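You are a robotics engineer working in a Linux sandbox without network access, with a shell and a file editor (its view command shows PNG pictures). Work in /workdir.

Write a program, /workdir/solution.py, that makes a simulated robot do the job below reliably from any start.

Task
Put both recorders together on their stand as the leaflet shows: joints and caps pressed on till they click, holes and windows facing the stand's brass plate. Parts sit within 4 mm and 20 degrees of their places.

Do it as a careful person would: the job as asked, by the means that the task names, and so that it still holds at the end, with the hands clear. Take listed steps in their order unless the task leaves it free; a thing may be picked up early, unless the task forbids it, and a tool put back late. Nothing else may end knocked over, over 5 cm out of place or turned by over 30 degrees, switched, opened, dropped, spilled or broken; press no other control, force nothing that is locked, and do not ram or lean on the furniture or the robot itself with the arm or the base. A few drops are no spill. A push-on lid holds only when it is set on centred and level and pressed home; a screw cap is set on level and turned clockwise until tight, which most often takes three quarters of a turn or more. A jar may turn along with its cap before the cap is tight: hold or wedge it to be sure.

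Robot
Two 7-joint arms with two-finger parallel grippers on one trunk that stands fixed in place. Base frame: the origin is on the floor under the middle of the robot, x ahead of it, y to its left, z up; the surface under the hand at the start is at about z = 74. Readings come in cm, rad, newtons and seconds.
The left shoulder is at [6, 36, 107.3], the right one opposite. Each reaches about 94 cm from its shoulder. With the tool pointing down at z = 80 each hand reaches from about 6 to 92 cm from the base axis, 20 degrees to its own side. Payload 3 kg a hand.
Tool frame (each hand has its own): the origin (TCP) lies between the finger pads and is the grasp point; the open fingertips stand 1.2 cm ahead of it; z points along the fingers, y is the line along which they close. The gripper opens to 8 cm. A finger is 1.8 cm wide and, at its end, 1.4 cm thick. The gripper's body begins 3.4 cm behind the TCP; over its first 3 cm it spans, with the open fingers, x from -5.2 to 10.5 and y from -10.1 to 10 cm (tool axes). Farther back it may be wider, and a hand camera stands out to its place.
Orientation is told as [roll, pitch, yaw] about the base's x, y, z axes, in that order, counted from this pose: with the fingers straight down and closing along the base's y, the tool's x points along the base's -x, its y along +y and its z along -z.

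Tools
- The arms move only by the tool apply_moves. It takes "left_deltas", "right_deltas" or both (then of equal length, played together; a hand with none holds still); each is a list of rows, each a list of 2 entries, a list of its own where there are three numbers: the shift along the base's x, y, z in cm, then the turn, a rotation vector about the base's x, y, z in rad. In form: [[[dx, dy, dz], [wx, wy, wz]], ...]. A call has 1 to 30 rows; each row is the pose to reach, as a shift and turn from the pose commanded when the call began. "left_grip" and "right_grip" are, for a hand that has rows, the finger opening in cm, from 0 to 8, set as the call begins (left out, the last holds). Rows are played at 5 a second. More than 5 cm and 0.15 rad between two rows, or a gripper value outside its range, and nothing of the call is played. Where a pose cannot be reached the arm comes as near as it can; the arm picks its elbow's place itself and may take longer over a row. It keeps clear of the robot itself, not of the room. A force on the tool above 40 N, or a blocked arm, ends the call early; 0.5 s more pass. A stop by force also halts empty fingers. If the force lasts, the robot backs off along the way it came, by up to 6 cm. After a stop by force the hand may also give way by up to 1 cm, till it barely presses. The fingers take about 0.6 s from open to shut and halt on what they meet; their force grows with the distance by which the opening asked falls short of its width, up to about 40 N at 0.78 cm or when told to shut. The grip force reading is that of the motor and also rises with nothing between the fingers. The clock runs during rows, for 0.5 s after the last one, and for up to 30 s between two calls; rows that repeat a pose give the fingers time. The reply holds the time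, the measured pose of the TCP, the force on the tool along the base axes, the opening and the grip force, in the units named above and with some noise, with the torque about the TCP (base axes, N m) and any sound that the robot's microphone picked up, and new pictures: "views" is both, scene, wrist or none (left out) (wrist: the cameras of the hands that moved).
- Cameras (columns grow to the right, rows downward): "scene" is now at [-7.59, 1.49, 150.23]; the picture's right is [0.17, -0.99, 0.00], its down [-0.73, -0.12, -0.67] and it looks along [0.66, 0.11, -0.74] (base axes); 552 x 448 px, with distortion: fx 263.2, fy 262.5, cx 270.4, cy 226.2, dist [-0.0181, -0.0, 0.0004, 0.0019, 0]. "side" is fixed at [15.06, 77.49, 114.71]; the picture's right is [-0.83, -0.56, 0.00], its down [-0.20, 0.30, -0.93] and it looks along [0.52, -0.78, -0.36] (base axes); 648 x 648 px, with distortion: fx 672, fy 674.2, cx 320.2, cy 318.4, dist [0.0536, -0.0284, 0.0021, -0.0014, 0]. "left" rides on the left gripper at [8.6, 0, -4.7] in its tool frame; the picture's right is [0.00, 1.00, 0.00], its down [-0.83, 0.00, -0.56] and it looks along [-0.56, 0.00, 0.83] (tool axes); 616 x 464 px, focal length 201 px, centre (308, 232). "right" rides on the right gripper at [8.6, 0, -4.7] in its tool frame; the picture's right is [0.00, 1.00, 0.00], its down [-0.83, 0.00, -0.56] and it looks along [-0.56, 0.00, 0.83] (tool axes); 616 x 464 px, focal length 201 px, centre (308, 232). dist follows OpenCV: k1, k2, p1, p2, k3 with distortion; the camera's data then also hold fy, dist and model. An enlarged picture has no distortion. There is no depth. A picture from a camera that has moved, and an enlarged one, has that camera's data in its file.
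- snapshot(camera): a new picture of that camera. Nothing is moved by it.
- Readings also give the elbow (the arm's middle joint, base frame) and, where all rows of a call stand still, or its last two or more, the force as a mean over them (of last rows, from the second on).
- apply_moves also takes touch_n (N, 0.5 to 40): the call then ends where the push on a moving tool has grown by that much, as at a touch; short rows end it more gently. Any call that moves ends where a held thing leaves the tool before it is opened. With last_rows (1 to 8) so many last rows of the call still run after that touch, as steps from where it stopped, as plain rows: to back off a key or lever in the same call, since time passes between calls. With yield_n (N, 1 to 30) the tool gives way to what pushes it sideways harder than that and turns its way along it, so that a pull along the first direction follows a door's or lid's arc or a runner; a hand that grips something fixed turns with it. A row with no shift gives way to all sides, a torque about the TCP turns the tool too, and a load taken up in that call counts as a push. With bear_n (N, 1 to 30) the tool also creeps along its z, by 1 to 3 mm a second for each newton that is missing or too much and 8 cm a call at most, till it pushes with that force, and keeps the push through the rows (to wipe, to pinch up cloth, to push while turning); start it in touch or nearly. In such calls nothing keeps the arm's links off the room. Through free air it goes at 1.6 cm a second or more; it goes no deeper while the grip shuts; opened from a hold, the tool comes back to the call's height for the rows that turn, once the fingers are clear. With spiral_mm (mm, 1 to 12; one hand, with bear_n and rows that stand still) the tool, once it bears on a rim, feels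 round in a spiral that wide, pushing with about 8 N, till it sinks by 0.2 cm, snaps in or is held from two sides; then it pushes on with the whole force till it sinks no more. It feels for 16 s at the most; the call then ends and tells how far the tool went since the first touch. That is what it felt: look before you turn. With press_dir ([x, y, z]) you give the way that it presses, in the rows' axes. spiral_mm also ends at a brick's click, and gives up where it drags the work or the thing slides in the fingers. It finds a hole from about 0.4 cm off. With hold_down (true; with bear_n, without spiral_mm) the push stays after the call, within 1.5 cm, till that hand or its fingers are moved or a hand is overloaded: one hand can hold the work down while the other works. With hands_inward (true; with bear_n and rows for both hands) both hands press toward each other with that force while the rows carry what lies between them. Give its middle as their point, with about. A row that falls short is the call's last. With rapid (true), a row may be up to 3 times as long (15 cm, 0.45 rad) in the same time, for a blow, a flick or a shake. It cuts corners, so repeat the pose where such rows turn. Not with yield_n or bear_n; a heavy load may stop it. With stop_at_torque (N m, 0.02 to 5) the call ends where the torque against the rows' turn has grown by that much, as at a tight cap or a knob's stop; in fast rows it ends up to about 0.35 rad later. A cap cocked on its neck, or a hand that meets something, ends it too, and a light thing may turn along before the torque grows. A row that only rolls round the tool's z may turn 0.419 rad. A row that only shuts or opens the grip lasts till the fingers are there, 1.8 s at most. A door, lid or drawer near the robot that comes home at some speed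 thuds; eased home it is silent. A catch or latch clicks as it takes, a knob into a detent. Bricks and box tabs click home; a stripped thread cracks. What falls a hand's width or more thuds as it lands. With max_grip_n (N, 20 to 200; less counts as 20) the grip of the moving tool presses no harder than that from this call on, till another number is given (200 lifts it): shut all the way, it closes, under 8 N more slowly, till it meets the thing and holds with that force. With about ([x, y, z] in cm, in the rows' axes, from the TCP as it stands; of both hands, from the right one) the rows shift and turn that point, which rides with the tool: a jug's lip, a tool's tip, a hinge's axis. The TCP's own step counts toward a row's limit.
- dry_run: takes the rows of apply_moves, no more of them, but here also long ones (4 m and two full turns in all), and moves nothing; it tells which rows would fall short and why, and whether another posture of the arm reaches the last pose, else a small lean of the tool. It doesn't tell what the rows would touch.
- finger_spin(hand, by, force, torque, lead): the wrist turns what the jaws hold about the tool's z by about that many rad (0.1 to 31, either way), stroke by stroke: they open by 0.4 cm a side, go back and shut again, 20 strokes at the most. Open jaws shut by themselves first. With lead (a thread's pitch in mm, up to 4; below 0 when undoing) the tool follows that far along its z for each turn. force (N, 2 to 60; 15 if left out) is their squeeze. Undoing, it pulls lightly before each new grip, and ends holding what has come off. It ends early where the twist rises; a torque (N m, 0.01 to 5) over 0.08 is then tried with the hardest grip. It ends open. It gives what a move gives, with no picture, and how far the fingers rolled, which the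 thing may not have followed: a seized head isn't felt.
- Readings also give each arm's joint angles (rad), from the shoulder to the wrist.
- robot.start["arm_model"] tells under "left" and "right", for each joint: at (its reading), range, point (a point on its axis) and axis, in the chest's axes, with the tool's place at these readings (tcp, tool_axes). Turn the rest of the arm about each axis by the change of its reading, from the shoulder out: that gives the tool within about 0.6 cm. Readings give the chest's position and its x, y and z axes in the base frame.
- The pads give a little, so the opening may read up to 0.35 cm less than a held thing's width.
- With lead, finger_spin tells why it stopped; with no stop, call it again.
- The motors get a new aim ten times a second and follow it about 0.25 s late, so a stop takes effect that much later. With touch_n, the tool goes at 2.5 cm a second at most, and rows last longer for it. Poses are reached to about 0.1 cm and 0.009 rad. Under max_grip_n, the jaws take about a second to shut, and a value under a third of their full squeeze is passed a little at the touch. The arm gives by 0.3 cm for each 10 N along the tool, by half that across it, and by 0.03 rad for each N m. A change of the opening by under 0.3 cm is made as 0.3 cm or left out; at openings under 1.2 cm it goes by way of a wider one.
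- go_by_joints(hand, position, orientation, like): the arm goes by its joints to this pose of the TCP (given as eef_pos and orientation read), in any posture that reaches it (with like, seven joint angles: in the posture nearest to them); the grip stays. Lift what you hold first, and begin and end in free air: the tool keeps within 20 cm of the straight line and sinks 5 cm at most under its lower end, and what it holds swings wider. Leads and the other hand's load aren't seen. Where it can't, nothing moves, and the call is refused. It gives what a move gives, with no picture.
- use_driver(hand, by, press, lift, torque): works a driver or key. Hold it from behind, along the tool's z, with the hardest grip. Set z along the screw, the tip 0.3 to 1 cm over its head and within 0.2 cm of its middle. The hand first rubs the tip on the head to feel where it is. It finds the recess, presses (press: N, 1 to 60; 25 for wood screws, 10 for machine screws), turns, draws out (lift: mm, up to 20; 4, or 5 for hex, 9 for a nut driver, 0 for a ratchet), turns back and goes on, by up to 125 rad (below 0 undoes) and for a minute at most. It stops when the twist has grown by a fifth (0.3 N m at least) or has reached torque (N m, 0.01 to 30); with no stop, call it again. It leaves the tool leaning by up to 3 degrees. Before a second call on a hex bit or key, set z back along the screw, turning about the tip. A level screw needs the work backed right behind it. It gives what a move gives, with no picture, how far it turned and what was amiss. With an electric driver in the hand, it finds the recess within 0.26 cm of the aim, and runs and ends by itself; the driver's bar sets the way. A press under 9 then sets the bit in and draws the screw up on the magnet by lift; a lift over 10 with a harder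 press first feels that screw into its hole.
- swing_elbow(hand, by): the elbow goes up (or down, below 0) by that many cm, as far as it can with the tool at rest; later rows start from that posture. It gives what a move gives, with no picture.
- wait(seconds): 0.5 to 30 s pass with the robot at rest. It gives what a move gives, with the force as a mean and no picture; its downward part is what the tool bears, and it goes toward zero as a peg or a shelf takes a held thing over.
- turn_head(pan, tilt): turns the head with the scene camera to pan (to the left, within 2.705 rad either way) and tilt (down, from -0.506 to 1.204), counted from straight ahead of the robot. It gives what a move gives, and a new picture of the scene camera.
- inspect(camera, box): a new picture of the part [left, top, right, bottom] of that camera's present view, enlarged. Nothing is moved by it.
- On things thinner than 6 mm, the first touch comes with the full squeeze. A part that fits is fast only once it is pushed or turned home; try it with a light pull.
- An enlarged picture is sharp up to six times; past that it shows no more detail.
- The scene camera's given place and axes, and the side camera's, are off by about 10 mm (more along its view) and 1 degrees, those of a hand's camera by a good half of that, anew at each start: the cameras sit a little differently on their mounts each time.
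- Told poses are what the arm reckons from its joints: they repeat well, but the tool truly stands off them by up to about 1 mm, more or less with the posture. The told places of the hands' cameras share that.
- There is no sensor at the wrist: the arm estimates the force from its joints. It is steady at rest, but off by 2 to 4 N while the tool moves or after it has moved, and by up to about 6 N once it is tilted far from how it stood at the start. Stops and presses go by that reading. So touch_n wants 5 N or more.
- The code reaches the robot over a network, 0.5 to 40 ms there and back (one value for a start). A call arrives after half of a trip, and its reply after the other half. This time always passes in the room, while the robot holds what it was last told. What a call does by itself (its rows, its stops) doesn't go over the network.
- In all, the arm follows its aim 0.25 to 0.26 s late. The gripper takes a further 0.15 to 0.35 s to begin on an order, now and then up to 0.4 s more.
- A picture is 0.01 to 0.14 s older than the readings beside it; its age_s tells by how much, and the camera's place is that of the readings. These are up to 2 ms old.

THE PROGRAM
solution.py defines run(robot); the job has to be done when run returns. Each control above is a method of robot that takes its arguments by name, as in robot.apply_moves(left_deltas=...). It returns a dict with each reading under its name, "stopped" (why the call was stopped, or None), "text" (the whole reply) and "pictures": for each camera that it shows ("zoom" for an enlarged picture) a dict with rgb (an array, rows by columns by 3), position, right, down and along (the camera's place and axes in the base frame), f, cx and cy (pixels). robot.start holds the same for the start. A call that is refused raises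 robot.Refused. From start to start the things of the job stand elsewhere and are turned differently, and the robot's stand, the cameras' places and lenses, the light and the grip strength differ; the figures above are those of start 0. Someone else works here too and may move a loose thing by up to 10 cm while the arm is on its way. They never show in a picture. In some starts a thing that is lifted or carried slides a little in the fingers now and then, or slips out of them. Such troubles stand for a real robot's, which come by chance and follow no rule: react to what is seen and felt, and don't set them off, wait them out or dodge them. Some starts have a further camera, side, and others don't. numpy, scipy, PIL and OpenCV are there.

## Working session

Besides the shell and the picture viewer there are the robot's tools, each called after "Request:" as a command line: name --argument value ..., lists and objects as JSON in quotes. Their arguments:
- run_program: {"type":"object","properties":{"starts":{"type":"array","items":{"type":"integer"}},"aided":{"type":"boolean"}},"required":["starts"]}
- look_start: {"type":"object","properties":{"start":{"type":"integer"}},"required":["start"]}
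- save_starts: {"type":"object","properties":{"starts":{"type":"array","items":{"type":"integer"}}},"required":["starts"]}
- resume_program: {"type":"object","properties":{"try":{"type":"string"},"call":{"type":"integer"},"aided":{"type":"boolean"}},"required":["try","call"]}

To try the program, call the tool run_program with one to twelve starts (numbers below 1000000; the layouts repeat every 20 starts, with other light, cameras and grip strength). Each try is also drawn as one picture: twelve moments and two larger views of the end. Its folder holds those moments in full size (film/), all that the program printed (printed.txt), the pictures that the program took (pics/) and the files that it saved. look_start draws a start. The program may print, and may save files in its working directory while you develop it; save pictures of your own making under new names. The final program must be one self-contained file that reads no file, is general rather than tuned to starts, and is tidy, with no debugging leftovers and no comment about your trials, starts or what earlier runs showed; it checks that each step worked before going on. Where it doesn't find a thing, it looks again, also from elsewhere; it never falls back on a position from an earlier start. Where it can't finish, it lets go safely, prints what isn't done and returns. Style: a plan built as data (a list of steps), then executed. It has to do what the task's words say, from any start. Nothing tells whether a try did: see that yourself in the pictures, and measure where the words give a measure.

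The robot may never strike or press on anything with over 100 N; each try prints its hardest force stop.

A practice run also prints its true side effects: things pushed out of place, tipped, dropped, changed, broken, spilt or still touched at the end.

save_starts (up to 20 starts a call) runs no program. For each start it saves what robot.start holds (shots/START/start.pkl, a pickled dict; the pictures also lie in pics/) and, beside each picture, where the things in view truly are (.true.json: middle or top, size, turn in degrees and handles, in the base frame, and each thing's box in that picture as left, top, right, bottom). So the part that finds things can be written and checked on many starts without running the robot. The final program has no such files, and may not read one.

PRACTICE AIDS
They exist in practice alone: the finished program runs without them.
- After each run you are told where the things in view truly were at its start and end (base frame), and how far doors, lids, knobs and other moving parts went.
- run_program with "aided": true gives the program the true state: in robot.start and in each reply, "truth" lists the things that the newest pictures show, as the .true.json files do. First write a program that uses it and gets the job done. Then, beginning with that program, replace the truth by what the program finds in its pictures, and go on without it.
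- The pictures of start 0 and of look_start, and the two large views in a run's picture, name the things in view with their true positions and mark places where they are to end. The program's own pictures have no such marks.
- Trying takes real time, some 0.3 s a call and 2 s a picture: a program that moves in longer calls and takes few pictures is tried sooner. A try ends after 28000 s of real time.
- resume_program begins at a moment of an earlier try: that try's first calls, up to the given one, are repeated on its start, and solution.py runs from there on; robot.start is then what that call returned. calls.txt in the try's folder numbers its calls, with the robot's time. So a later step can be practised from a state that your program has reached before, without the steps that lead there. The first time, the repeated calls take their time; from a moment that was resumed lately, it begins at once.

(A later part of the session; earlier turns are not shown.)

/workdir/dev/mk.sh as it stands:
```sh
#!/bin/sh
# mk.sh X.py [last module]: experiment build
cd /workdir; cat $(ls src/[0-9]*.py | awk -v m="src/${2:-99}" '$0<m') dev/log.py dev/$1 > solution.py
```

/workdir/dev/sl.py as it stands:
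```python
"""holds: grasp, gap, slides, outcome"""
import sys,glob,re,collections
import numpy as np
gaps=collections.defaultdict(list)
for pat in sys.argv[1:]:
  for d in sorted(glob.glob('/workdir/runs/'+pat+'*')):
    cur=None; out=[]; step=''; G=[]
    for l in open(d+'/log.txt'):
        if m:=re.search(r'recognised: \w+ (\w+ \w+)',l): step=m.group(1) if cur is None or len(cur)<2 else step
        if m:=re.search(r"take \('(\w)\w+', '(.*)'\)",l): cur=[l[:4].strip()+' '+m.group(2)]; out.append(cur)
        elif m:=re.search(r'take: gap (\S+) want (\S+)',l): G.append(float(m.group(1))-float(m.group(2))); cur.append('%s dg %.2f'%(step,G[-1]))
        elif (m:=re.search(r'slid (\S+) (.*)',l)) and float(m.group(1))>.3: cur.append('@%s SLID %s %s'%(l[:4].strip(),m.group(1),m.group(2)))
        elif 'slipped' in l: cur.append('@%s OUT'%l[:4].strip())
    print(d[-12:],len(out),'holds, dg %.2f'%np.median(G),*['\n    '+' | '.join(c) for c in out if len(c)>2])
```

```bash
cd /workdir && cat src/80_skills.py src/90_plan.py
```

```text
# ---------------------------------------------------------------- handling the parts

def recognised(thing):
    """Whether the last fit bore the thing out, both along and across it."""
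    borne, seen = thing.tally
    return thing.support > 0.6 and (borne + 4 > 0.45 * seen).all()


def check_hold(arm, more=()):
    """Looks how the part sits in the fingers now, also in further pictures; tells how far its ends have slid."""
    part, rng = arm.held, arm.cell.rng
    scans, before, ends = [arm.look(part.ends), *more], part.pose, part.ends
    fit([(scan, part) for scan in scans], {part: doubt_of(part, 0.15)}, (0.4, 0.2, 0.1))
    if not recognised(part):
        slides = rng.uniform(-1, 1, (4000, 6)) * [3.5, 0, 2, 0.1, 1.5, 0.1] * rng.random((4000, 2)).repeat(3, 1) ** 2
        slid = arm.pose @ pose(Rotation.from_rotvec(slides[:, 3:]).as_matrix(), slides[:, :3]) @ inv(arm.pose) @ before
        if not settle(part, scans, [before, *promising(part, scans, slid, 3, rng)]):
            part.pose = before
    return norm(part.ends - ends, axis=1).max()


def take(arm, part, grasp):
    """From the standoff: looks whether the part is still there, goes in and shuts the fingers on it."""
    for back in (STANDOFF, 2.5):
        arm.glide(part.pose @ grasp @ shift(z=-back))
        scan, before = arm.look(part.ends), part.pose
        fit([(scan, part)], {part: doubt_of(part, 0.12)}, (0.4, 0.2, 0.1))
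        if not recognised(part):
            part.pose, amiss = before, "is not where it was"
            if colour_rating(part, [scan], before[None])[0] < 0.75:
                break
    else:
        amiss = "could not be reached"
        arm.glide(part.pose @ grasp, pace=0.4, touch_n=8)
        if norm(arm.pose[:3, 3] - (part.pose @ grasp)[:3, 3]) < 0.35:
            arm.grip(0)
            if abs(arm.gap + 0.15 - part.width_at(grasp)) < 0.3:
                return part.pass_to(arm)
            amiss = "is not between the fingers as it should be"
            arm.grip(part.opening(grasp))
    part.misses.append(part.pose @ grasp)
    arm.glide(part.pose @ grasp @ shift(z=-STANDOFF))
    raise Trouble(f"the {part.name} {amiss}")


def withdraw(arm, gap):
    arm.grip(gap)
    arm.glide(arm.pose @ shift(z=-STANDOFF), pace=1.0)


def let_go(arm):
    part = arm.held
    gap = part.opening(inv(part.local))
    part.pass_to(None)
    withdraw(arm, gap)


def fetch(part, arm, grasp, posture):
    arm.other.make_way()
    arm.grip(part.opening(grasp))
    arm.travel([posture])
    take(arm, part, grasp)
    arm.glide(moved(arm.pose, STANDOFF * Z), pace=1.0)
    check_hold(arm)


def hand_over(giver, grasp, giving, taking):
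    part, taker = giver.held, giver.other
    taker.park()
    giver.travel([giving])
    if check_hold(giver) < 0.5:
        gap = part.opening(inv(part.local))
        taker.grip(part.opening(grasp))
        taker.travel([taking])
        take(taker, part, grasp)
        withdraw(giver, gap)
        check_hold(taker, [giver.look(part.ends)])


def set_down(arm):
    """Lays the held part on a free place of the table."""
    P, posture = plan_setting_down(arm)
    arm.other.make_way()
    arm.travel([posture])
    arm.glide(moved(P, 1.5 * Z))
    arm.glide(P, pace=0.2, touch_n=6)
    let_go(arm)


def press(arm, seat, step, depth):
    """Pushes the tool down to the pose seat, till the joint clicks or stands firm, and takes the load off again;
    tells whether a joint has been pressed home."""
    def short():
        return arm.pose[2, 3] - seat[2, 3]

    at_rest = arm.force
    arm.glide(moved(seat, (0.9 if step.clicks else 0.2) * Z), pace=0.3, touch_n=6)
    if not step.clicks and short() > 1:
        arm.rows(np.zeros((5, 6)), bear_n=10, spiral_mm=2, press_dir=[0, 0, -1])
    aim, clicked, firm = arm.pose[2, 3], False, False
    while short() > -0.8 and aim > seat[2, 3] - 3 and not (clicked or firm):
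        reply = arm.rows([[0, 0, -0.2, 0, 0, 0]] * 3)
        aim = arm.pose[2, 3] if reply["stopped"] else aim - 0.2
        enough = 9 if not step.clicks else 14 if short() > depth - 0.3 else 31
        clicked, firm = "snap" in reply["text"], reply["stopped"] or (arm.force - at_rest)[2] > enough
    arm.rows([[0, 0, (arm.pose[2, 3] - aim) * share, 0, 0, 0] for share in (0.5, 1, 1)])
    return step.clicks and (clicked or firm and not arm.held and short() < 0.3)


def push_home(cell, step, part):
    """Presses a part that is in its joint but has not clicked, from above with the shut fingers."""
    _, goal, depth = cell.site(step)
    tips = [pose(TOOL_DOWN, 1.2 * Z), frame(X, Z, 0.9 * Z)]
    seats = moved((TURNS[:, None] @ tips).reshape(-1, 4, 4), at(goal, part.length * Z))
    arm, seat, posture = cheapest(cell, seats, [arm.rate(ways_through(seats, Z, Z), 0, cell.solids(part)) for arm in cell.arms],
                                  f"the top of the {part.name}")
    arm.other.make_way()
    arm.grip(0)
    arm.travel([posture])
    part.home = press(arm, seat, step, depth)
    arm.glide(moved(seat, STANDOFF * Z))


def measure(scans, part, base, joint):
    """Fits a part and the thing under it together; returns the covariance of their places against each
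    other at the joint, or None if they did not both show."""
    before = part.pose, base.pose
    for scan in scans:
        scan.slack = np.eye(4)
    spread = fit(list(product(scans, (part, base))), {part: doubt_of(part, 0.2), base: doubt_of(base, 0.15)},
                 (0.6, 0.4, 0.2, 0.1))
    if not (recognised(part) and recognised(base)):
        part.pose, base.pose = before
        return None
    J = np.hstack([sign * np.c_[thing.pose[:3, :3], np.cross(thing.pose[:3, :3].T, point - thing.middle).T]
                   for sign, thing, point in ((1, part, part.ends[0]), (-1, base, joint))])
    return J @ spread[:12, :12] @ J.T


def measure_joint(helper, step, sight, reserved):
    """Looks at the held part and its place from the side, and from further sides till it is sure of how they
    stand to each other; returns the pictures."""
    part, base = helper.other.held, helper.cell.site(step)[0]
    scans, sides = [helper.other.look(sight)], []

    def rating(ways):
        level = unit(ways * [1, 1, 0])
        costs = 25 * np.maximum(0, abs(ways[:, 2] - 0.25) - 0.25) + sum(10 / len(sides) * (level @ side) ** 4 for side in sides)
        wanted = part.keyed * (0.5 if part.marks or sides else 4)
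        return costs + wanted * np.maximum(0, angle_between(level, part.pose[:3, 0]) - 0.6)

    for count in range(1, 6):
        helper.bring_camera(sight, 20 + 0.5 * part.length, rating, reserved)
        scans.append(helper.look(sight))
        sides.append(unit((scans[-1].pose[:3, 3] - sight[0]) * [1, 1, 0]))
        if count > 1:
            spread = measure(scans, part, base, sight[0])
            if spread is None and check_hold(helper.other, scans[1:]):
                spread = measure(scans, part, base, sight[0])
            if spread is None and count > 2:
                break
            if spread is not None and np.linalg.eigvalsh(spread).max() < (0.012 * count) ** 2:
                return scans
    if not recognised(base):
        helper.cell.survey(helper.cell.stand)
    raise Trouble(f"the {part.name} and its place could not be measured")


def mount(arm, step, place, posture, any_turn):
    """Takes the held part over its place, measures it there with both cameras, and sets it on."""
    cell, part, helper = arm.cell, arm.held, arm.other
    depth = cell.site(step)[2]
    helper.make_way()
    arm.travel([posture])
    cell.watch_stand(helper)
    if check_hold(arm) > 0.6:
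        return
    arm.glide(moved(place, (depth + 1.3) * Z) @ inv(part.local))
    sight = np.vstack([place[:3, 3] + np.outer([depth + 0.6, depth - 0.5, -1.5 * step.clicks], Z), part.ends])
    reserved = arm.kin.follow([arm.q] * 2, place @ inv(part.local) @ [shift(), shift(z=-STANDOFF)])[0]
    scans = measure_joint(helper, step, sight, reserved)
    if part.keyed and not part.marks and (find_marks(part, scans) or step.clicks):
        return
    goal = cell.site(step)[1]
    seat = frame(Z, (part.pose if any_turn else goal)[:3, 0], goal[:3, 3]) @ inv(part.local)
    above = moved(seat, (depth + 0.6) * Z)
    if norm(above[:3, 3] - arm.pose[:3, 3]) > 1.5 or norm(rotvec(above[:3, :3] @ arm.pose[:3, :3].T)) > 0.2:
        return
    part.home = arm.glide(above, pace=0.3) and arm.glide(above) and press(arm, seat, step, depth)
    if not part.home:
        check_hold(arm)
        if not -0.5 < part.pose[2, 3] - goal[2, 3] < depth - 0.4:
            arm.glide(moved(above, 2 * Z), pace=0.5)
            raise Trouble(f"the {part.name} did not go onto its place")
    let_go(arm)
    part.pose = frame(Z, part.pose[:3, 0], goal[:3, 3])
    return [helper.look(sight), arm.look(sight)]


def deliver(arm, step):
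    """Takes the held part one move nearer to its place; returns pictures of it if that has set it there."""
    cell, part, goal = arm.cell, arm.held, arm.cell.site(step)[1]
    cost, place, posture = plan_placing(arm, goal, [0] if part.marks else cell.rng.random(len(TURNS)) * (1 + 3 * part.keyed))
    options = [(cost + 4 * (cost > EASY), mount, (step, place, posture, not part.marks)), (100, set_down, ())]
    if cost > EASY and part.marks and not step.clicks:
        detour, place, posture = plan_placing(arm, goal, turning_costs(cell, part, goal) / 2)
        options.append((detour + 1.5 * EASY, mount, (step, place, posture, True)))
        cost = min(cost, detour)
    if cost > EASY and not held_by_ends(inv(part.local)):
        grasps, flaws = grasps_of(part)
        costs = taking_costs(arm.other, part, goal, grasps, flaws)
        if plan := plan_handover(arm, part, inv(part.local), grasps, costs):
            options.append((plan[0] + 3, hand_over, plan[1:]))
    _, move, arguments = min(options, key=lambda option: option[0])
    return move(arm, *arguments)


def misfit(part, goal):
    """How far the part is from its goal: sideways, in height, in lean and in turn."""
    off = inv(goal) @ part.pose
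    return norm(off[:2, 3]), off[2, 3], angle_between(off[:3, 2], Z), abs(np.arctan2(off[1, 0], off[0, 0])) * part.keyed


def attend_to(cell, step, part, scans):
    """Looks at a part that no hand holds; tells whether it sits as it should, else presses it home or picks it up."""
    base, goal, depth = cell.site(step)
    if not scans or measure(scans, part, base, goal[:3, 3]) is None or part.keyed and not part.marks:
        scans = cell.examine(part, goal)
        if norm(part.pose[:3, 3] - goal[:3, 3]) < 3:
            measure(scans, part, base, goal[:3, 3])
    aside, height, lean, turn = misfit(part, cell.site(step)[1])
    if not (step.clicks and aside < 1 and -1 < height < depth - 0.3):
        if aside < 0.3 and abs(height) < 0.25 and lean < 0.08 and turn < 0.2:
            return True
        fetch(part, *plan_picking(cell, part, cell.site(step)[1], not step.clicks))
    elif not part.home:
        push_home(cell, step, part)
    elif abs(height) < 0.4 and lean < 0.08 and turn < 0.3:
        return True
    else:
        raise Trouble(f"the {part.name} does not sit as it should")
    return False


def lay_ready(cell, part, earlier):
    """Lays a part on a free place if the earlier steps would shut it in where it is."""
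    for _ in range(5):
        try:
            if not part.bearer:
                cell.examine(part)
                if not shut_in(cell, part, earlier):
                    return
                fetch(part, *plan_picking(cell, part))
            set_down(part.bearer)
        except Trouble as trouble:
            print(f"{part.name}: {trouble}")
    if part.bearer:
        raise Trouble(f"the {part.name} could not be laid ready")


def carry_out(cell, step):
    """Works at one step till the part is seen to sit as it should; a hold that keeps failing is given up."""
    part, scans, troubles, with_this_hold = cell.part(step.part), None, 0, 0
    for _ in range(40):
        try:
            if part.bearer:
                scans = deliver(part.bearer, step) if with_this_hold < 3 else set_down(part.bearer)
            elif attend_to(cell, step, part, scans):
                return cell.note_done(step)
            else:
                scans, with_this_hold = None, 0
        except Trouble as trouble:
            print(f"{part.name}: {trouble}")
            scans, troubles, with_this_hold = None, troubles + 1, with_this_hold + bool(part.bearer)
            if troubles > 10:
                break
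    raise Trouble(f"the {part.name} could not be put on the {step.onto}")


# ---------------------------------------------------------------- the plan

@dataclass
class Step:
    """One picture of the leaflet: a part goes onto a peg of the stand or onto another part."""
    part: str
    onto: str
    height: float = 0.0     # of the part's lower end above that of the part under it
    clicks: bool = True


PLAN = [Step("cream body", "thin peg", clicks=False),
        Step("cream head", "cream body", 15.69),
        Step("cream cap", "cream head", 6.78),
        Step("brown foot", "thick peg", clicks=False),
        Step("brown body", "brown foot", 4.525),
        Step("brown head", "brown body", 16.4),
        Step("brown cap", "brown head", 8.88)]


def run(robot):
    cell, to_do = Cell(robot), list(PLAN)
    try:
        cell.get_bearings()
        for k, step in enumerate(PLAN):
            if not cell.part(step.part).cradled:
                lay_ready(cell, cell.part(step.part), PLAN[:k])
        while to_do:
            carry_out(cell, to_do[0])
            print(f"The {to_do[0].part} sits on the {to_do.pop(0).onto}.")
    except Trouble as trouble:
        print(f"Stopped: {trouble}. Not put on: {', '.join(step.part for step in to_do)}.")
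    for arm in sorted(cell.arms, key=lambda arm: arm.held is None):
        try:
            if arm.held:
                set_down(arm)
            arm.park()
        except Trouble as trouble:
            print(f"The {arm.name} hand is not clear: {trouble}.")
```

```bash
cd /workdir && sh dev/mk.sh spy.py && python -m py_compile solution.py && wc -l solution.py && cat dev/br.py && cat dev/lg.sh && cat dev/f7.py && ls
```

```text
2125 solution.py
"""brief: the notable lines of run logs"""
import sys,glob,re
for pat in sys.argv[1:]:
  for d in sorted(glob.glob('/workdir/runs/'+pat+'*')):
    try: L=open(d+'/log.txt').read().split('\n')
    except OSError: continue
    print('==',d.split('/')[-1],L[-2][:40])
    for l in L:
        m=re.search(r'err \[([^\]]*)\]',l); e=max(abs(float(x)) for x in m.group(1).split()) if m else 0
        s=re.search(r'slid ([\d.]+)',l)
        if 'settle: False stand' in l and ',' not in l: continue
        if 'press' in l and '!' in l: continue
        if ('>>>' in l and 'sits on' not in l) or ' ! ' in l or ': False' in l and 'find_marks' not in l and 'shut_in' not in l or 'shut_in: True' in l or 'REFUSED' in l or (e>.45 and 'age' not in l and 'settle: True' not in l and l[4:12].strip() and l[:4].strip()) or 'push_home' in l or 'survey' in l or 'set_down' in l or (s and float(s.group(1))>.4) or ('press' in l and ('S' in l.split('|')[-1] or '!' not in l and not re.search('foot|cream body',l))) or 'Error' in l or 'File' in l or 'None' in l:
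            print(re.sub(r'\s+[\d.]+ c\s*[\d.]+\s+',' ',l)[:230])
#!/bin/sh
awk -v a=$2 -v b=$3 '$1+0>=a && $1+0<=b' /workdir/runs/$1*/log.txt | sed -E 's/^ *([0-9]+) +[0-9.]+ c *[0-9.]+ +/\1 /' | cut -c1-${4:-170}
"""parts at random places: can they be got at?"""
from f4 import *
import collections
C=collections.Counter()
def scatter(c,part,rng,mode):
    P0=part.pose
    while True:
        if mode=='person': a=rng.uniform(0,7); p=at(P0,part.pivot*Z)+rng.uniform(3,10)*np.array([np.cos(a),np.sin(a),0])
        else: p=c.middle+[rng.uniform(-30,15),rng.uniform(-40,40),0]
        for lift in (0,.6):
            P=pose(rot(2,rng.uniform(0,7)),[p[0],p[1],74+lift])@frame(X,Z,(-part.pivot,0,part.radius))@spin(rng.uniform(0,7))
            B=carried(P,part.balls()); 
            if clearance(B,c.solids(part)[1:])>(.8 if mode=='person' else 0) -.55*(lift>0)*(mode=='person') and (lift>0)==(min(clearance(B-[0,0,lift,0],b.solids()[:1]) for b in c.boards)<.1): return P
if __name__=='__main__':
  for n in map(int,sys.argv[1:]):
    c=synth(n); rng=c.rng
    for st,part in zip(PLAN,c.parts):
        P0=part.pose
        for mode in ('person','drop','drop'):
            part.pose=P0; part.pose=scatter(c,part,rng,mode); part.marks=part.keyed
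            try: arm,g,q=lib.plan_picking(c,part); r='ends' if held_by_ends(g) else 'ok'
            except Trouble: r='FAIL'
            C[mode,r]+=1
            if r=='FAIL':
                B=carried(part.pose,part.balls()); print(n,mode,part.name,(part.middle-c.middle).round(1),part.middle[:2].round(),part.pose[:2,2].round(1),[(t.name,round(float(d),1)) for t in c.things if t is not part and (d:=clearance(B,t.solids()[1:] if t in c.boards else t.solids()))<3.9])
        part.pose=c.site(st)[1]; c.note_done(st)
  print(C)
__pycache__
dev
pics
runs
shots
solution.py
src
start0
truth.py
```

Request:
run_program --starts '[212,213,214,215,216,217,218,219,227,232,230,235]' --aided true

```text
start 212: the program ran to its end; ended at 621 s after 457 calls; force stops 0; side effects: none; picture: runs/026_start212/film.png
truly, at the start (base frame, cm): recorder stand middle [66.8, -11.9, 76.9], turned 19.0 degrees; cream body joint middle [74.3, -40.4, 76.4], turned -87.0 degrees; brown foot joint middle [67.2, 7.4, 77.5], turned -89.0 degrees; cream head joint middle [77.7, -29.2, 76.4], turned -87.0 degrees; cream mouthpiece cap middle [60.7, -28.0, 75.1], turned 8.0 degrees; brown body joint middle [76.4, 20.1, 76.6], turned -90.0 degrees; brown head joint middle [81.1, 11.1, 76.7], turned -90.0 degrees; brown mouthpiece cap middle [85.7, -29.9, 75.8], turned -70.0 degrees; closet door middle [42.7, -81.6, 105.6], slid to 88.0 (shut 0.0, open 88.0); descant parts board middle [76.7, 15.5, 75.3], turned -90.0 degrees
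truly, at the end (base frame, cm): recorder stand middle [66.8, -11.9, 76.9], turned 19.0 degrees; cream body joint middle [71.3, -9.6, 85.0], turned 18.0 degrees; brown foot joint middle [61.7, -12.8, 79.5], turned 20.0 degrees; cream head joint middle [71.3, -9.6, 96.6], turned 18.0 degrees; cream mouthpiece cap middle [71.3, -9.6, 100.2], turned -140.0 degrees; brown body joint middle [61.7, -12.7, 90.1], turned 20.0 degrees; brown head joint middle [61.8, -12.7, 103.3], turned 17.0 degrees; brown mouthpiece cap middle [61.9, -12.6, 108.0], turned -166.0 degrees; closet door middle [42.7, -81.6, 105.6], slid to 88.0 (shut 0.0, open 88.0)
truly, parts that move: closet door slides from 0 (shut) to 880 (open) mm: 880 at the start, 880 to 880 on the way, 880 at the end
The cream body sits on the thin peg.
The cream head sits on the cream body.
The cream cap sits on the cream head.
The brown foot sits on the thick peg.
The brown body sits on the brown foot.
The brown head sits on the brown body.
The brown cap sits on the brown head.

start 213: the program ran to its end; ended at 894 s after 625 calls; force stops 0; side effects: none; picture: runs/026_start213/film.png
truly, at the start (base frame, cm): recorder stand middle [71.4, 2.6, 76.9], turned 114.0 degrees; cream body joint middle [73.4, -26.5, 76.4], turned -90.0 degrees; brown foot joint middle [70.1, 25.7, 77.5], turned 108.0 degrees; cream head joint middle [77.4, -15.5, 76.4], turned -90.0 degrees; cream mouthpiece cap middle [81.6, -20.0, 75.7], turned -65.0 degrees; brown body joint middle [73.9, 31.5, 76.6], turned -82.0 degrees; brown head joint middle [79.6, 23.2, 76.7], turned -82.0 degrees; brown mouthpiece cap middle [63.3, -19.3, 76.0], turned 178.0 degrees; sopranino parts board middle [73.5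, -20.5, 75.2], turned -90.0 degrees; descant parts board middle [74.7, 27.0, 75.3], turned -82.0 degrees
truly, at the end (base frame, cm): recorder stand middle [71.4, 2.6, 76.9], turned 114.0 degrees; cream body joint middle [68.6, 6.8, 85.0], turned 111.0 degrees; brown foot joint middle [72.7, -2.3, 79.5], turned 115.0 degrees; cream head joint middle [68.6, 6.8, 96.7], turned 114.0 degrees; cream mouthpiece cap middle [68.6, 6.8, 100.3], turned 156.0 degrees; brown body joint middle [72.7, -2.3, 90.1], turned 115.0 degrees; brown head joint middle [72.6, -2.2, 103.2], turned 115.0 degrees; brown mouthpiece cap middle [72.7, -2.2, 108.0], turned -170.0 degrees; closet door middle [42.7, -66.6, 105.6], slid to 88.0 (shut 0.0, open 88.0)
truly, parts that move: closet door slides from 0 (shut) to 880 (open) mm: 880 at the start, 880 to 880 on the way, 880 at the end
cream body: the stand has been moved
cream body: the cream body and its place could not be measured
cream body: the cream body did not go onto its place
The cream body sits on the thin peg.
The cream head sits on the cream body.
The cream cap sits on the cream head.
The brown foot sits on the thick peg.
The brown body sits on the brown foot.
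The brown head sits on the brown body.
The brown cap sits on the brown head.

start 214: the program ran to its end; ended at 694 s after 503 calls; force stops 0; side effects: none; picture: runs/026_start214/film.png
truly, at the start (base frame, cm): recorder stand middle [58.5, 4.7, 76.9], turned -157.0 degrees; cream body joint middle [63.4, -21.8, 76.4], turned -88.0 degrees; brown foot joint middle [65.7, 16.6, 75.4], turned 155.0 degrees; cream head joint middle [66.9, -10.6, 76.4], turned -88.0 degrees; cream mouthpiece cap middle [62.7, -17.2, 75.7], turned -39.0 degrees; brown body joint middle [63.6, 36.1, 76.6], turned -101.0 degrees; brown head joint middle [66.5, 26.4, 76.7], turned -101.0 degrees; brown mouthpiece cap middle [51.3, -19.3, 75.8], turned -84.0 degrees; descant parts board middle [63.1, 31.6, 75.3], turned -101.0 degrees; sopranino parts board middle [63.2, -15.8, 75.2], turned -88.0 degrees
truly, at the end (base frame, cm): recorder stand middle [58.5, 4.7, 76.9], turned -157.0 degrees; cream body joint middle [54.2, 2.0, 85.0], turned -158.0 degrees; brown foot joint middle [63.4, 5.9, 79.5], turned -151.0 degrees; cream head joint middle [54.2, 2.0, 96.6], turned -157.0 degrees; cream mouthpiece cap middle [54.2, 2.0, 100.2], turned -158.0 degrees; brown body joint middle [63.5, 5.9, 90.1], turned -157.0 degrees; brown head joint middle [63.5, 5.9, 103.2], turned -155.0 degrees; brown mouthpiece cap middle [63.5, 5.9, 107.9], turned -75.0 degrees; closet door middle [32.7, -66.6, 105.6], slid to 88.0 (shut 0.0, open 88.0); descant parts board middle [63.0, 31.4, 75.3], turned -101.0 degrees
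truly, parts that move: closet door slides from 0 (shut) to 880 (open) mm: 880 at the start, 880 to 880 on the way, 880 at the end
The cream body sits on the thin peg.
The cream head sits on the cream body.
The cream cap sits on the cream head.
The brown foot sits on the thick peg.
The brown body sits on the brown foot.
The brown head sits on the brown body.
The brown cap sits on the brown head.

start 215: the program ran to its end; ended at 786 s after 543 calls; force stops 0; side effects: none; picture: runs/026_start215/film.png
truly, at the start (base frame, cm): recorder stand middle [70.0, -7.2, 76.9], turned 92.0 degrees; cream body joint middle [68.8, -36.4, 76.4], turned -100.0 degrees; brown foot joint middle [70.6, 26.0, 77.5], turned -170.0 degrees; cream head joint middle [74.7, -26.3, 76.4], turned -100.0 degrees; cream mouthpiece cap middle [76.7, -30.4, 75.7], turned 171.0 degrees; brown body joint middle [69.0, 20.9, 76.6], turned -77.0 degrees; brown head joint middle [75.5, 13.2, 76.7], turned -77.0 degrees; brown mouthpiece cap middle [61.3, -21.6, 76.0], turned -161.0 degrees; descant parts board middle [70.3, 16.6, 75.3], turned -77.0 degrees; sopranino parts board middle [69.9, -30.6, 75.2], turned -100.0 degrees
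truly, at the end (base frame, cm): recorder stand middle [70.0, -7.2, 76.9], turned 92.0 degrees; cream body joint middle [68.9, -2.2, 85.0], turned 91.0 degrees; brown foot joint middle [84.4, -1.2, 75.4], turned 109.0 degrees; cream head joint middle [68.9, -2.2, 96.6], turned 89.0 degrees; cream mouthpiece cap middle [68.9, -2.2, 100.2], turned 151.0 degrees; brown body joint middle [69.0, 20.9, 76.6], turned -77.0 degrees; brown head joint middle [75.5, 13.2, 76.7], turned -77.0 degrees; brown mouthpiece cap middle [61.3, -21.6, 76.0], turned -161.0 degrees; closet door middle [37.7, -76.6, 105.6], slid to 88.0 (shut 0.0, open 88.0)
truly, parts that move: closet door slides from 0 (shut) to 880 (open) mm: 880 at the start, 880 to 880 on the way, 880 at the end
The cream body sits on the thin peg.
The cream head sits on the cream body.
The cream cap sits on the cream head.
brown foot: the brown foot slipped out of the fingers
brown foot: the brown foot slipped out of the fingers
brown foot: the fingers cannot get at the brown foot
brown foot: the fingers cannot get at the brown foot
brown foot: the fingers cannot get at the brown foot
brown foot: the fingers cannot get at the brown foot
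brown foot: the fingers cannot get at the brown foot
brown foot: the fingers cannot get at the brown foot
brown foot: the fingers cannot get at the brown foot
brown foot: the fingers cannot get at the brown foot
brown foot: the fingers cannot get at the brown foot
Stopped: the brown foot could not be put on the thick peg. Not put on: brown foot, brown body, brown head, brown cap.

start 216: the program ran to its end; ended at 768 s after 569 calls; force stops 0; side effects: none; picture: runs/026_start216/film.png
truly, at the start (base frame, cm): recorder stand middle [57.7, 2.8, 76.9], turned 4.0 degrees; cream body joint middle [64.4, -27.0, 76.4], turned -92.0 degrees; brown foot joint middle [62.9, 24.2, 77.5], turned 35.0 degrees; cream head joint middle [68.8, -16.2, 76.4], turned -92.0 degrees; cream mouthpiece cap middle [68.6, -12.0, 75.7], turned -54.0 degrees; brown body joint middle [66.9, 33.5, 76.6], turned -84.0 degrees; brown head joint middle [72.4, 25.0, 76.7], turned -84.0 degrees; brown mouthpiece cap middle [55.2, -17.5, 76.0], turned 178.0 degrees; sopranino parts board middle [64.7, -21.1, 75.2], turned -92.0 degrees; descant parts board middle [67.6, 29.0, 75.3], turned -84.0 degrees; recorder leaflet middle [92.8, 2.4, 87.3], turned -85.0 degrees
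truly, at the end (base frame, cm): recorder stand middle [57.7, 2.8, 76.9], turned 4.0 degrees; cream body joint middle [62.6, 3.9, 85.0], turned 5.0 degrees; brown foot joint middle [52.7, 3.2, 79.5], turned 2.0 degrees; cream head joint middle [62.6, 3.9, 96.6], turned 8.0 degrees; cream mouthpiece cap middle [62.6, 3.9, 100.2], turned -29.0 degrees; brown body joint middle [52.7, 3.2, 90.1], turned 1.0 degrees; brown head joint middle [52.6, 3.3, 103.3], turned 0.0 degrees; brown mouthpiece cap middle [52.6, 3.3, 108.0], turned -165.0 degrees; closet door middle [32.7, -66.6, 105.6], slid to 88.0 (shut 0.0, open 88.0)
truly, parts that move: closet door slides from 0 (shut) to 880 (open) mm: 880 at the start, 880 to 880 on the way, 880 at the end
The cream body sits on the thin peg.
The cream head sits on the cream body.
The cream cap sits on the cream head.
The brown foot sits on the thick peg.
The brown body sits on the brown foot.
The brown head sits on the brown body.
The brown cap sits on the brown head.

start 217: the program ran to its end; ended at 675 s after 501 calls; force stops 0; side effects: none; picture: runs/026_start217/film.png
truly, at the start (base frame, cm): recorder stand middle [64.8, 2.8, 76.9], turned -20.0 degrees; cream body joint middle [64.6, -27.6, 76.4], turned -90.0 degrees; brown foot joint middle [61.1, 37.6, 75.4], turned 27.0 degrees; cream head joint middle [68.6, -16.5, 76.4], turned -90.0 degrees; cream mouthpiece cap middle [50.6, -21.6, 75.1], turned 24.0 degrees; brown body joint middle [65.3, 29.1, 76.6], turned -78.0 degrees; brown head joint middle [71.8, 21.4, 76.7], turned -77.0 degrees; brown mouthpiece cap middle [73.5, -22.9, 76.0], turned 22.0 degrees; descant parts board middle [66.6, 24.8, 75.3], turned -78.0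 degrees; sopranino parts board middle [64.6, -21.6, 75.2], turned -90.0 degrees
truly, at the end (base frame, cm): recorder stand middle [64.8, 2.8, 76.9], turned -20.0 degrees; cream body joint middle [69.8, 1.7, 85.0], turned -20.0 degrees; brown foot joint middle [60.4, 5.3, 79.5], turned -14.0 degrees; cream head joint middle [69.8, 1.7, 96.7], turned -20.0 degrees; cream mouthpiece cap middle [69.8, 1.8, 100.2], turned -1.0 degrees; brown body joint middle [60.4, 5.3, 90.1], turned -13.0 degrees; brown head joint middle [60.5, 5.3, 103.3], turned -13.0 degrees; brown mouthpiece cap middle [60.5, 5.4, 108.0], turned -178.0 degrees; closet door middle [32.7, -71.6, 105.6], slid to 88.0 (shut 0.0, open 88.0)
truly, parts that move: closet door slides from 0 (shut) to 880 (open) mm: 880 at the start, 880 to 880 on the way, 880 at the end
The cream body sits on the thin peg.
The cream head sits on the cream body.
The cream cap sits on the cream head.
The brown foot sits on the thick peg.
The brown body sits on the brown foot.
The brown head sits on the brown body.
The brown cap sits on the brown head.

start 218: the program ran to its end; ended at 588 s after 427 calls; force stops 0; side effects: none; picture: runs/026_start218/film.png
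truly, at the start (base frame, cm): recorder stand middle [63.7, -4.1, 76.9], turned -155.0 degrees; cream body joint middle [63.5, -37.3, 76.4], turned -88.0 degrees; brown foot joint middle [61.1, 10.0, 77.5], turned -119.0 degrees; cream head joint middle [67.1, -26.1, 76.4], turned -88.0 degrees; cream mouthpiece cap middle [51.5, -25.5, 75.5], turned 75.0 degrees; brown body joint middle [69.0, 23.4, 76.6], turned -87.0 degrees; brown head joint middle [74.2, 14.7, 76.7], turned -87.0 degrees; brown mouthpiece cap middle [59.8, -21.1, 75.8], turned 25.0 degrees; sopranino parts board middle [63.3, -31.3, 75.2], turned -88.0 degrees; descant parts board middle [69.6, 18.9, 75.3], turned -87.0 degrees; recorder leaflet middle [94.5, -9.2, 87.3], turned -89.0 degrees; blue paint bottle middle [98.0, 23.1, 81.8], turned -68.0 degrees; yellow paint bottle middle [96.8, 31.3, 81.8], turned -82.0 degrees; red paint bottle middle [98.0, 39.5, 81.8], turned -96.0 degrees
truly, at the end (base frame, cm): recorder stand middle [63.7, -4.1, 76.9], turned -155.0 degrees; cream body joint middle [59.5, -7.0, 85.0], turned -155.0 degrees; brown foot joint middle [68.5, -2.7, 79.5], turned -155.0 degrees; cream head joint middle [59.5, -7.0, 96.6], turned -155.0 degrees; cream mouthpiece cap middle [59.5, -7.0, 100.2], turned -134.0 degrees; brown body joint middle [68.5, -2.7, 90.1], turned -154.0 degrees; brown head joint middle [68.5, -2.7, 103.2], turned -155.0 degrees; brown mouthpiece cap middle [68.5, -2.7, 107.9], turned 164.0 degrees; closet door middle [32.7, -76.6, 105.6], slid to 88.0 (shut 0.0, open 88.0)
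truly, parts that move: closet door slides from 0 (shut) to 880 (open) mm: 880 at the start, 880 to 880 on the way, 880 at the end
The cream body sits on the thin peg.
The cream head sits on the cream body.
The cream cap sits on the cream head.
The brown foot sits on the thick peg.
The brown body sits on the brown foot.
The brown head sits on the brown body.
The brown cap sits on the brown head.

start 219: the program ran to its end; ended at 658 s after 486 calls; force stops 0; side effects: none; picture: runs/026_start219/film.png
truly, at the start (base frame, cm): recorder stand middle [59.9, -0.7, 76.9], turned 146.0 degrees; cream body joint middle [60.4, -32.5, 76.4], turned -80.0 degrees; brown foot joint middle [57.0, 22.1, 77.5], turned -130.0 degrees; cream head joint middle [62.5, -21.0, 76.4], turned -80.0 degrees; cream mouthpiece cap middle [47.6, -21.6, 75.7], turned 146.0 degrees; brown body joint middle [61.5, 28.2, 76.6], turned -78.0 degrees; brown head joint middle [67.9, 20.4, 76.7], turned -78.0 degrees; brown mouthpiece cap middle [55.1, -21.5, 76.0], turned 107.0 degrees; sopranino parts board middle [59.4, -26.7, 75.2], turned -80.0 degrees; descant parts board middle [62.8, 23.8, 75.3], turned -78.0 degrees; yellow paint bottle middle [91.8, 36.3, 81.8], turned -82.0 degrees; blue paint bottle middle [93.0, 28.1, 81.8], turned -68.0 degrees; red paint bottle middle [93.0, 44.5, 81.8], turned -96.0 degrees; recorder leaflet middle [88.1, -1.4, 87.3], turned -88.0 degrees
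truly, at the end (base frame, cm): recorder stand middle [59.9, -0.7, 76.9], turned 146.0 degrees; cream body joint middle [55.3, 1.4, 85.0], turned 145.0 degrees; brown foot joint middle [63.6, -4.2, 79.5], turned 149.0 degrees; cream head joint middle [55.3, 1.4, 96.6], turned 146.0 degrees; cream mouthpiece cap middle [55.3, 1.4, 100.2], turned -21.0 degrees; brown body joint middle [63.6, -4.2, 90.1], turned 147.0 degrees; brown head joint middle [63.6, -4.3, 103.3], turned 146.0 degrees; brown mouthpiece cap middle [63.6, -4.3, 108.0], turned -154.0 degrees; closet door middle [27.7, -71.6, 105.6], slid to 88.0 (shut 0.0, open 88.0); sopranino parts board middle [59.4, -26.6, 75.2], turned -81.0 degrees
truly, parts that move: closet door slides from 0 (shut) to 880 (open) mm: 880 at the start, 880 to 880 on the way, 880 at the end
The cream body sits on the thin peg.
The cream head sits on the cream body.
The cream cap sits on the cream head.
The brown foot sits on the thick peg.
The brown body sits on the brown foot.
The brown head sits on the brown body.
The brown cap sits on the brown head.

start 227: the program ran to its end; ended at 628 s after 460 calls; force stops 0; side effects: none; picture: runs/026_start227/film.png
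truly, at the start (base frame, cm): recorder stand middle [58.2, 6.7, 76.9], turned 6.0 degrees; cream body joint middle [58.3, -21.8, 76.4], turned -98.0 degrees; brown foot joint middle [55.4, 25.4, 77.5], turned 120.0 degrees; cream head joint middle [63.9, -11.5, 76.4], turned -98.0 degrees; cream mouthpiece cap middle [40.0, -22.0, 75.1], turned 7.0 degrees; brown body joint middle [62.4, 36.9, 76.6], turned -98.0 degrees; brown head joint middle [65.7, 27.4, 76.7], turned -98.0 degrees; brown mouthpiece cap middle [66.9, -16.2, 76.0], turned 76.0 degrees; sopranino parts board middle [59.2, -15.9, 75.2], turned -98.0 degrees; descant parts board middle [62.0, 32.4, 75.3], turned -98.0 degrees
truly, at the end (base frame, cm): recorder stand middle [58.2, 6.7, 76.9], turned 6.0 degrees; cream body joint middle [63.1, 8.0, 85.0], turned 12.0 degrees; brown foot joint middle [53.1, 7.0, 79.5], turned -6.0 degrees; cream head joint middle [63.1, 8.0, 96.6], turned 12.0 degrees; cream mouthpiece cap middle [63.1, 8.0, 100.2], turned -13.0 degrees; brown body joint middle [53.1, 7.1, 90.1], turned -10.0 degrees; brown head joint middle [53.1, 7.2, 103.2], turned -9.0 degrees; brown mouthpiece cap middle [53.1, 7.2, 108.0], turned -173.0 degrees; closet door middle [27.7, -61.6, 105.6], slid to 88.0 (shut 0.0, open 88.0); descant parts board middle [62.0, 32.5, 75.3], turned -98.0 degrees
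truly, parts that move: closet door slides from 0 (shut) to 880 (open) mm: 880 at the start, 880 to 880 on the way, 880 at the end
The cream body sits on the thin peg.
The cream head sits on the cream body.
The cream cap sits on the cream head.
The brown foot sits on the thick peg.
The brown body sits on the brown foot.
The brown head sits on the brown body.
The brown cap sits on the brown head.

start 232: the program ran to its end; ended at 606 s after 456 calls; force stops 0; side effects: none; picture: runs/026_start232/film.png
truly, at the start (base frame, cm): recorder stand middle [66.8, -11.9, 76.9], turned 19.0 degrees; cream body joint middle [74.3, -40.4, 76.4], turned -87.0 degrees; brown foot joint middle [67.2, 7.4, 77.5], turned -89.0 degrees; cream head joint middle [77.7, -29.2, 76.4], turned -87.0 degrees; cream mouthpiece cap middle [60.7, -28.0, 75.1], turned 8.0 degrees; brown body joint middle [76.4, 20.1, 76.6], turned -90.0 degrees; brown head joint middle [81.1, 11.1, 76.7], turned -90.0 degrees; brown mouthpiece cap middle [85.7, -29.9, 75.8], turned -70.0 degrees; descant parts board middle [76.7, 15.5, 75.3], turned -90.0 degrees; sopranino parts board middle [74.1, -34.5, 75.2], turned -87.0 degrees
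truly, at the end (base frame, cm): recorder stand middle [66.8, -11.9, 76.9], turned 19.0 degrees; cream body joint middle [71.3, -9.6, 85.0], turned 18.0 degrees; brown foot joint middle [61.7, -12.8, 79.5], turned 29.0 degrees; cream head joint middle [71.3, -9.6, 96.6], turned 18.0 degrees; cream mouthpiece cap middle [71.3, -9.6, 100.2], turned -157.0 degrees; brown body joint middle [61.7, -12.7, 90.1], turned 20.0 degrees; brown head joint middle [61.8, -12.7, 103.3], turned 19.0 degrees; brown mouthpiece cap middle [61.9, -12.7, 108.0], turned -179.0 degrees; closet door middle [42.7, -81.6, 105.6], slid to 88.0 (shut 0.0, open 88.0)
truly, parts that move: closet door slides from 0 (shut) to 880 (open) mm: 880 at the start, 880 to 880 on the way, 880 at the end
The cream body sits on the thin peg.
The cream head sits on the cream body.
The cream cap sits on the cream head.
The brown foot sits on the thick peg.
The brown body sits on the brown foot.
The brown head sits on the brown body.
The brown cap sits on the brown head.

start 230: the program ran to its end; ended at 617 s after 464 calls; force stops 0; side effects: none; picture: runs/026_start230/film.png
truly, at the start (base frame, cm): recorder stand middle [69.6, -5.0, 76.9], turned -128.0 degrees; cream body joint middle [74.4, -37.3, 76.4], turned -92.0 degrees; brown foot joint middle [72.9, 9.5, 75.4], turned 161.0 degrees; cream head joint middle [78.8, -26.5, 76.4], turned -92.0 degrees; cream mouthpiece cap middle [85.2, -21.3, 75.4], turned -154.0 degrees; brown body joint middle [75.7, 26.4, 76.6], turned -98.0 degrees; brown head joint middle [79.0, 16.8, 76.7], turned -98.0 degrees; brown mouthpiece cap middle [83.8, -31.6, 76.0], turned 44.0 degrees; closet door middle [42.7, -76.6,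 105.6], slid to 88.0 (shut 0.0, open 88.0); descant parts board middle [75.3, 21.8, 75.3], turned -98.0 degrees
truly, at the end (base frame, cm): recorder stand middle [69.6, -5.0, 76.9], turned -128.0 degrees; cream body joint middle [67.1, -9.4, 85.0], turned -128.0 degrees; brown foot joint middle [73.3, -1.6, 79.5], turned -127.0 degrees; cream head joint middle [67.1, -9.4, 96.6], turned -129.0 degrees; cream mouthpiece cap middle [67.1, -9.4, 100.2], turned -110.0 degrees; brown body joint middle [73.3, -1.6, 90.1], turned -126.0 degrees; brown head joint middle [73.3, -1.6, 103.2], turned -126.0 degrees; brown mouthpiece cap middle [73.3, -1.6, 108.0], turned -172.0 degrees; closet door middle [42.7, -76.6, 105.6], slid to 88.0 (shut 0.0, open 88.0)
truly, parts that move: closet door slides from 0 (shut) to 880 (open) mm: 880 at the start, 880 to 880 on the way, 880 at the end
The cream body sits on the thin peg.
The cream head sits on the cream body.
The cream cap sits on the cream head.
The brown foot sits on the thick peg.
The brown body sits on the brown foot.
The brown head sits on the brown body.
The brown cap sits on the brown head.

start 235: the program ran to its end; ended at 793 s after 592 calls; force stops 0; side effects: none; picture: runs/026_start235/film.png
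truly, at the start (base frame, cm): recorder stand middle [70.0, -7.2, 76.9], turned 92.0 degrees; cream body joint middle [68.8, -36.4, 76.4], turned -100.0 degrees; brown foot joint middle [70.6, 26.0, 77.5], turned -170.0 degrees; cream head joint middle [74.7, -26.3, 76.4], turned -100.0 degrees; cream mouthpiece cap middle [76.7, -30.4, 75.7], turned 171.0 degrees; brown body joint middle [69.0, 20.9, 76.6], turned -77.0 degrees; brown head joint middle [75.5, 13.2, 76.7], turned -77.0 degrees; brown mouthpiece cap middle [61.3, -21.6, 76.0], turned -161.0 degrees; closet door middle [37.7, -76.6, 105.6], slid to 88.0 (shut 0.0, open 88.0); descant parts board middle [70.3, 16.6, 75.3], turned -77.0 degrees
truly, at the end (base frame, cm): recorder stand middle [70.0, -7.2, 76.9], turned 92.0 degrees; cream body joint middle [69.0, -2.3, 85.0], turned 92.0 degrees; brown foot joint middle [69.3, -12.2, 79.5], turned 91.0 degrees; cream head joint middle [69.0, -2.3, 96.6], turned 91.0 degrees; cream mouthpiece cap middle [69.0, -2.3, 100.2], turned -163.0 degrees; brown body joint middle [69.3, -12.2, 90.1], turned 96.0 degrees; brown head joint middle [69.4, -12.2, 103.3], turned 94.0 degrees; brown mouthpiece cap middle [69.4, -12.2, 108.0], turned 176.0 degrees; closet door middle [37.7, -76.6, 105.6], slid to 88.0 (shut 0.0, open 88.0)
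truly, parts that move: closet door slides from 0 (shut) to 880 (open) mm: 880 at the start, 880 to 880 on the way, 880 at the end
The cream body sits on the thin peg.
The cream head sits on the cream body.
The cream cap sits on the cream head.
The brown foot sits on the thick peg.
The brown body sits on the brown foot.
The brown head sits on the brown body.
The brown cap sits on the brown head.
```

```bash
cd /workdir && python dev/br.py 026 | grep -v "settle: False" | cut -c1-200 | head -120; python dev/sl.py 026 | tail -30
```

```text
== 026_start212  457  620.7 c 52.7  end rss 255
 419 recognised: False brown cap 8/24 20/23 0/0 err [ 0.24  0.1  -0.01] tilt 79/77
 423 recognised: False brown cap 1/13 13/15 0/0 err [ 0.22  0.1  -0.18] tilt 74/77
 423 check_hold: slid 0.43 z3.2 t18 a-13 s0.1
 429 recognised: True brown cap 0/0 15/15 0/0 err [-0.03  0.07 -0.49] tilt 1/4
== 026_start213  625  894.2 c 80.1  end rss 291
 111 >>> cream body: the stand has been moved ['deliver', 'mount', 'make_way', 'watch_stand']
 126 recognised: False stand 13/75 74/307 0/0 err [0.88 1.51] yaw 1.6
 126 measure: False [118, 121, 126]
 127 recognised: False stand 12/75 76/305 0/0 err [0.88 1.51] yaw 1.6
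 127 measure: False [118, 121, 126]
 130 recognised: False stand 30/128 82/413 0/0 err [0.97 1.22] yaw 3.2
 130 measure: False [118, 121, 126, 130]
 131 recognised: False stand 30/127 87/413 0/0 err [0.89 1.22] yaw 2.3
 131 measure: False [118, 121, 126, 130]
 131 recognised: False stand 30/127 87/413 0/0 err [0.56 1.18] yaw 0.4
 131 survey stand
 145 >>> cream body: the cream body and its place could not be measured ['deliver', 'mount', 'measure_joint']
 161 recognised: False stand 52/91 146/297 0/0 err [-0.15  0.68] yaw 2.0
 161 measure: False [153, 156, 161]
 162 recognised: False stand 50/90 140/296 0/0 err [-0.17  0.68] yaw 2.0
 162 measure: False [153, 156, 161]
 166 recognised: True stand 69/110 222/364 0/0 err [-0.03  0.68] yaw 0.9
 172 press cream body err [ 0.05 -0.1   0.14] tilt 0/0 yaw 3 off 0.08 | 3.35:1(0.09)S 3.34:8 3.34:10 3.34:8
 174 >>> cream body: the cream body did not go onto its place ['deliver', 'mount']
 174 set_down 
 222 recognised: False stand 54/104 127/255 0/0 err [-0.1   0.72] yaw 1.1
 222 measure: False [214, 217, 222]
 223 recognised: False stand 55/104 126/255 0/0 err [-0.11  0.72] yaw 1.1
 223 measure: False [214, 217, 222]
== 026_start214  503  694.1 c 56.0  end rss 278
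  82 recognised: True cream body 62/67 36/63 8/19 err [ 0.02 -0.1  -0.58] tilt 1/1 yaw -2
 237 set_down 
 293 ! apply_moves stopped in row 5 (left hand): it sank and bears again, or is held from two sides; the commanded pose is now th
 296 press brown foot err [-0.    0.03  0.04] tilt 0/0 yaw -5 off 0.06 | 2.97:1(0.05)S -0.02:6S -0.02:6 -0.02:11 -0.01:1
== 026_start215  543  785.7 c105.2  end rss 263
 303 >>> brown foot: the brown foot slipped out of the fingers ['deliver', 'mount', 'travel', 'swing', 'call']
 303 survey brown foot
 375 >>> brown foot: the brown foot slipped out of the fingers ['deliver', 'mount', 'travel', 'swing', 'call']
 375 survey brown foot
 403 >>> brown foot: the fingers cannot get at the brown foot ['attend_to', 'plan_picking', 'plan_picking_by_ends', 'cheapest']
 422 >>> brown foot: the fingers cannot get at the brown foot ['attend_to', 'plan_picking', 'plan_picking_by_ends', 'cheapest']
 436 >>> brown foot: the fingers cannot get at the brown foot ['attend_to', 'plan_picking', 'plan_picking_by_ends', 'cheapest']
 452 >>> brown foot: the fingers cannot get at the brown foot ['attend_to', 'plan_picking', 'plan_picking_by_ends', 'cheapest']
 471 >>> brown foot: the fingers cannot get at the brown foot ['attend_to', 'plan_picking', 'plan_picking_by_ends', 'cheapest']
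 488 >>> brown foot: the fingers cannot get at the brown foot ['attend_to', 'plan_picking', 'plan_picking_by_ends', 'cheapest']
 504 >>> brown foot: the fingers cannot get at the brown foot ['attend_to', 'plan_picking', 'plan_picking_by_ends', 'cheapest']
 523 >>> brown foot: the fingers cannot get at the brown foot ['attend_to', 'plan_picking', 'plan_picking_by_ends', 'cheapest']
 539 >>> brown foot: the fingers cannot get at the brown foot ['attend_to', 'plan_picking', 'plan_picking_by_ends', 'cheapest']
 539 >>> Stopped: the brown foot could not be put on the thick peg. Not put on: brown foot, brown body, brown head, brown cap. ['carry_out']
== 026_start216  569  768.0 c 69.8  end rss 297
 189 set_down 
 355 ! apply_moves stopped in row 5 (right hand): it sank and bears again, or is held from two sides; the commanded pose is now t
 359 press brown foot err [-0.04 -0.02 -0.01] tilt 0/0 yaw -2 off 0.08 | 2.98:1(0.05)S 0.04:4S 0.04:3 0.04:8 0.04:12 0.04:-1
== 026_start217  500  674.6 c 54.6  end rss 255
 317 REFUSED go_by_joints it found no way there; nothing moved left
== 026_start218  427  588.0 c 49.5  end rss 249
 122 ! apply_moves stopped in row 8 (right hand): the force on the tool changed by as much as was asked; the commanded pose now l
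 230 check_hold: slid 0.41 z4.8 t33 a-35 s0.1
== 026_start219  486  657.9 c 56.6  end rss 267
== 026_start227  460  628.4 c 53.0  end rss 280
== 026_start230  464  617.0 c 52.2  end rss 256
 245 set_down 
== 026_start232  456  606.2 c 50.1  end rss 274
 419 recognised: False brown cap 6/24 19/22 0/0 err [ 0.19  0.08 -0.11] tilt 80/77
== 026_start235  592  793.3 c 70.6  end rss 277
  77 recognised: False cream body 69/71 34/57 5/32 err [ 0.02 -0.05 -0.29] tilt 0/0 yaw 11
  77 check_hold: slid 0.44 z9.1 t-0 a10 s0.2
026_start212 9 holds, dg 0.05 
    415 z2.8 t15 a-14 s0.0 | brown cap dg 0.13 | @423 SLID 0.43 z3.2 t18 a-13 s0.1
026_start213 12 holds, dg 0.06 
    448 z15.3 t30 a-178 s0.0 | brown body dg 0.14 | @468 SLID 0.35 z15.3 t28 a-177 s0.1
026_start214 9 holds, dg 0.03
026_start215 8 holds, dg 0.08 
    293 z4.8 t45 a115 s0.0 | brown foot dg 0.14 | @303 OUT 
    365 z4.8 t90 a135 s0.0 | brown foot dg 0.11 | @375 OUT
026_start216 12 holds, dg 0.07
026_start217 10 holds, dg 0.03
026_start218 7 holds, dg 0.06 
    222 z4.8 t30 a-34 s0.0 | brown foot dg 0.05 | @230 SLID 0.41 z4.8 t33 a-35 s0.1
026_start219 9 holds, dg 0.08
026_start227 9 holds, dg 0.08
026_start230 9 holds, dg 0.06 
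    313 z10.5 t-15 a2 s0.0 | brown body dg 0.10 | @328 SLID 0.37 z10.5 t-13 a-3 s0.0
026_start232 9 holds, dg 0.07
026_start235 12 holds, dg 0.07 
    62 z9.5 t-0 a3 s0.0 | cream body dg 0.00 | @77 SLID 0.44 z9.1 t-0 a10 s0.2 
    415 z15.3 t30 a-178 s0.0 | brown body dg 0.14 | @425 SLID 0.38 z15.5 t31 a-178 s0.1
```

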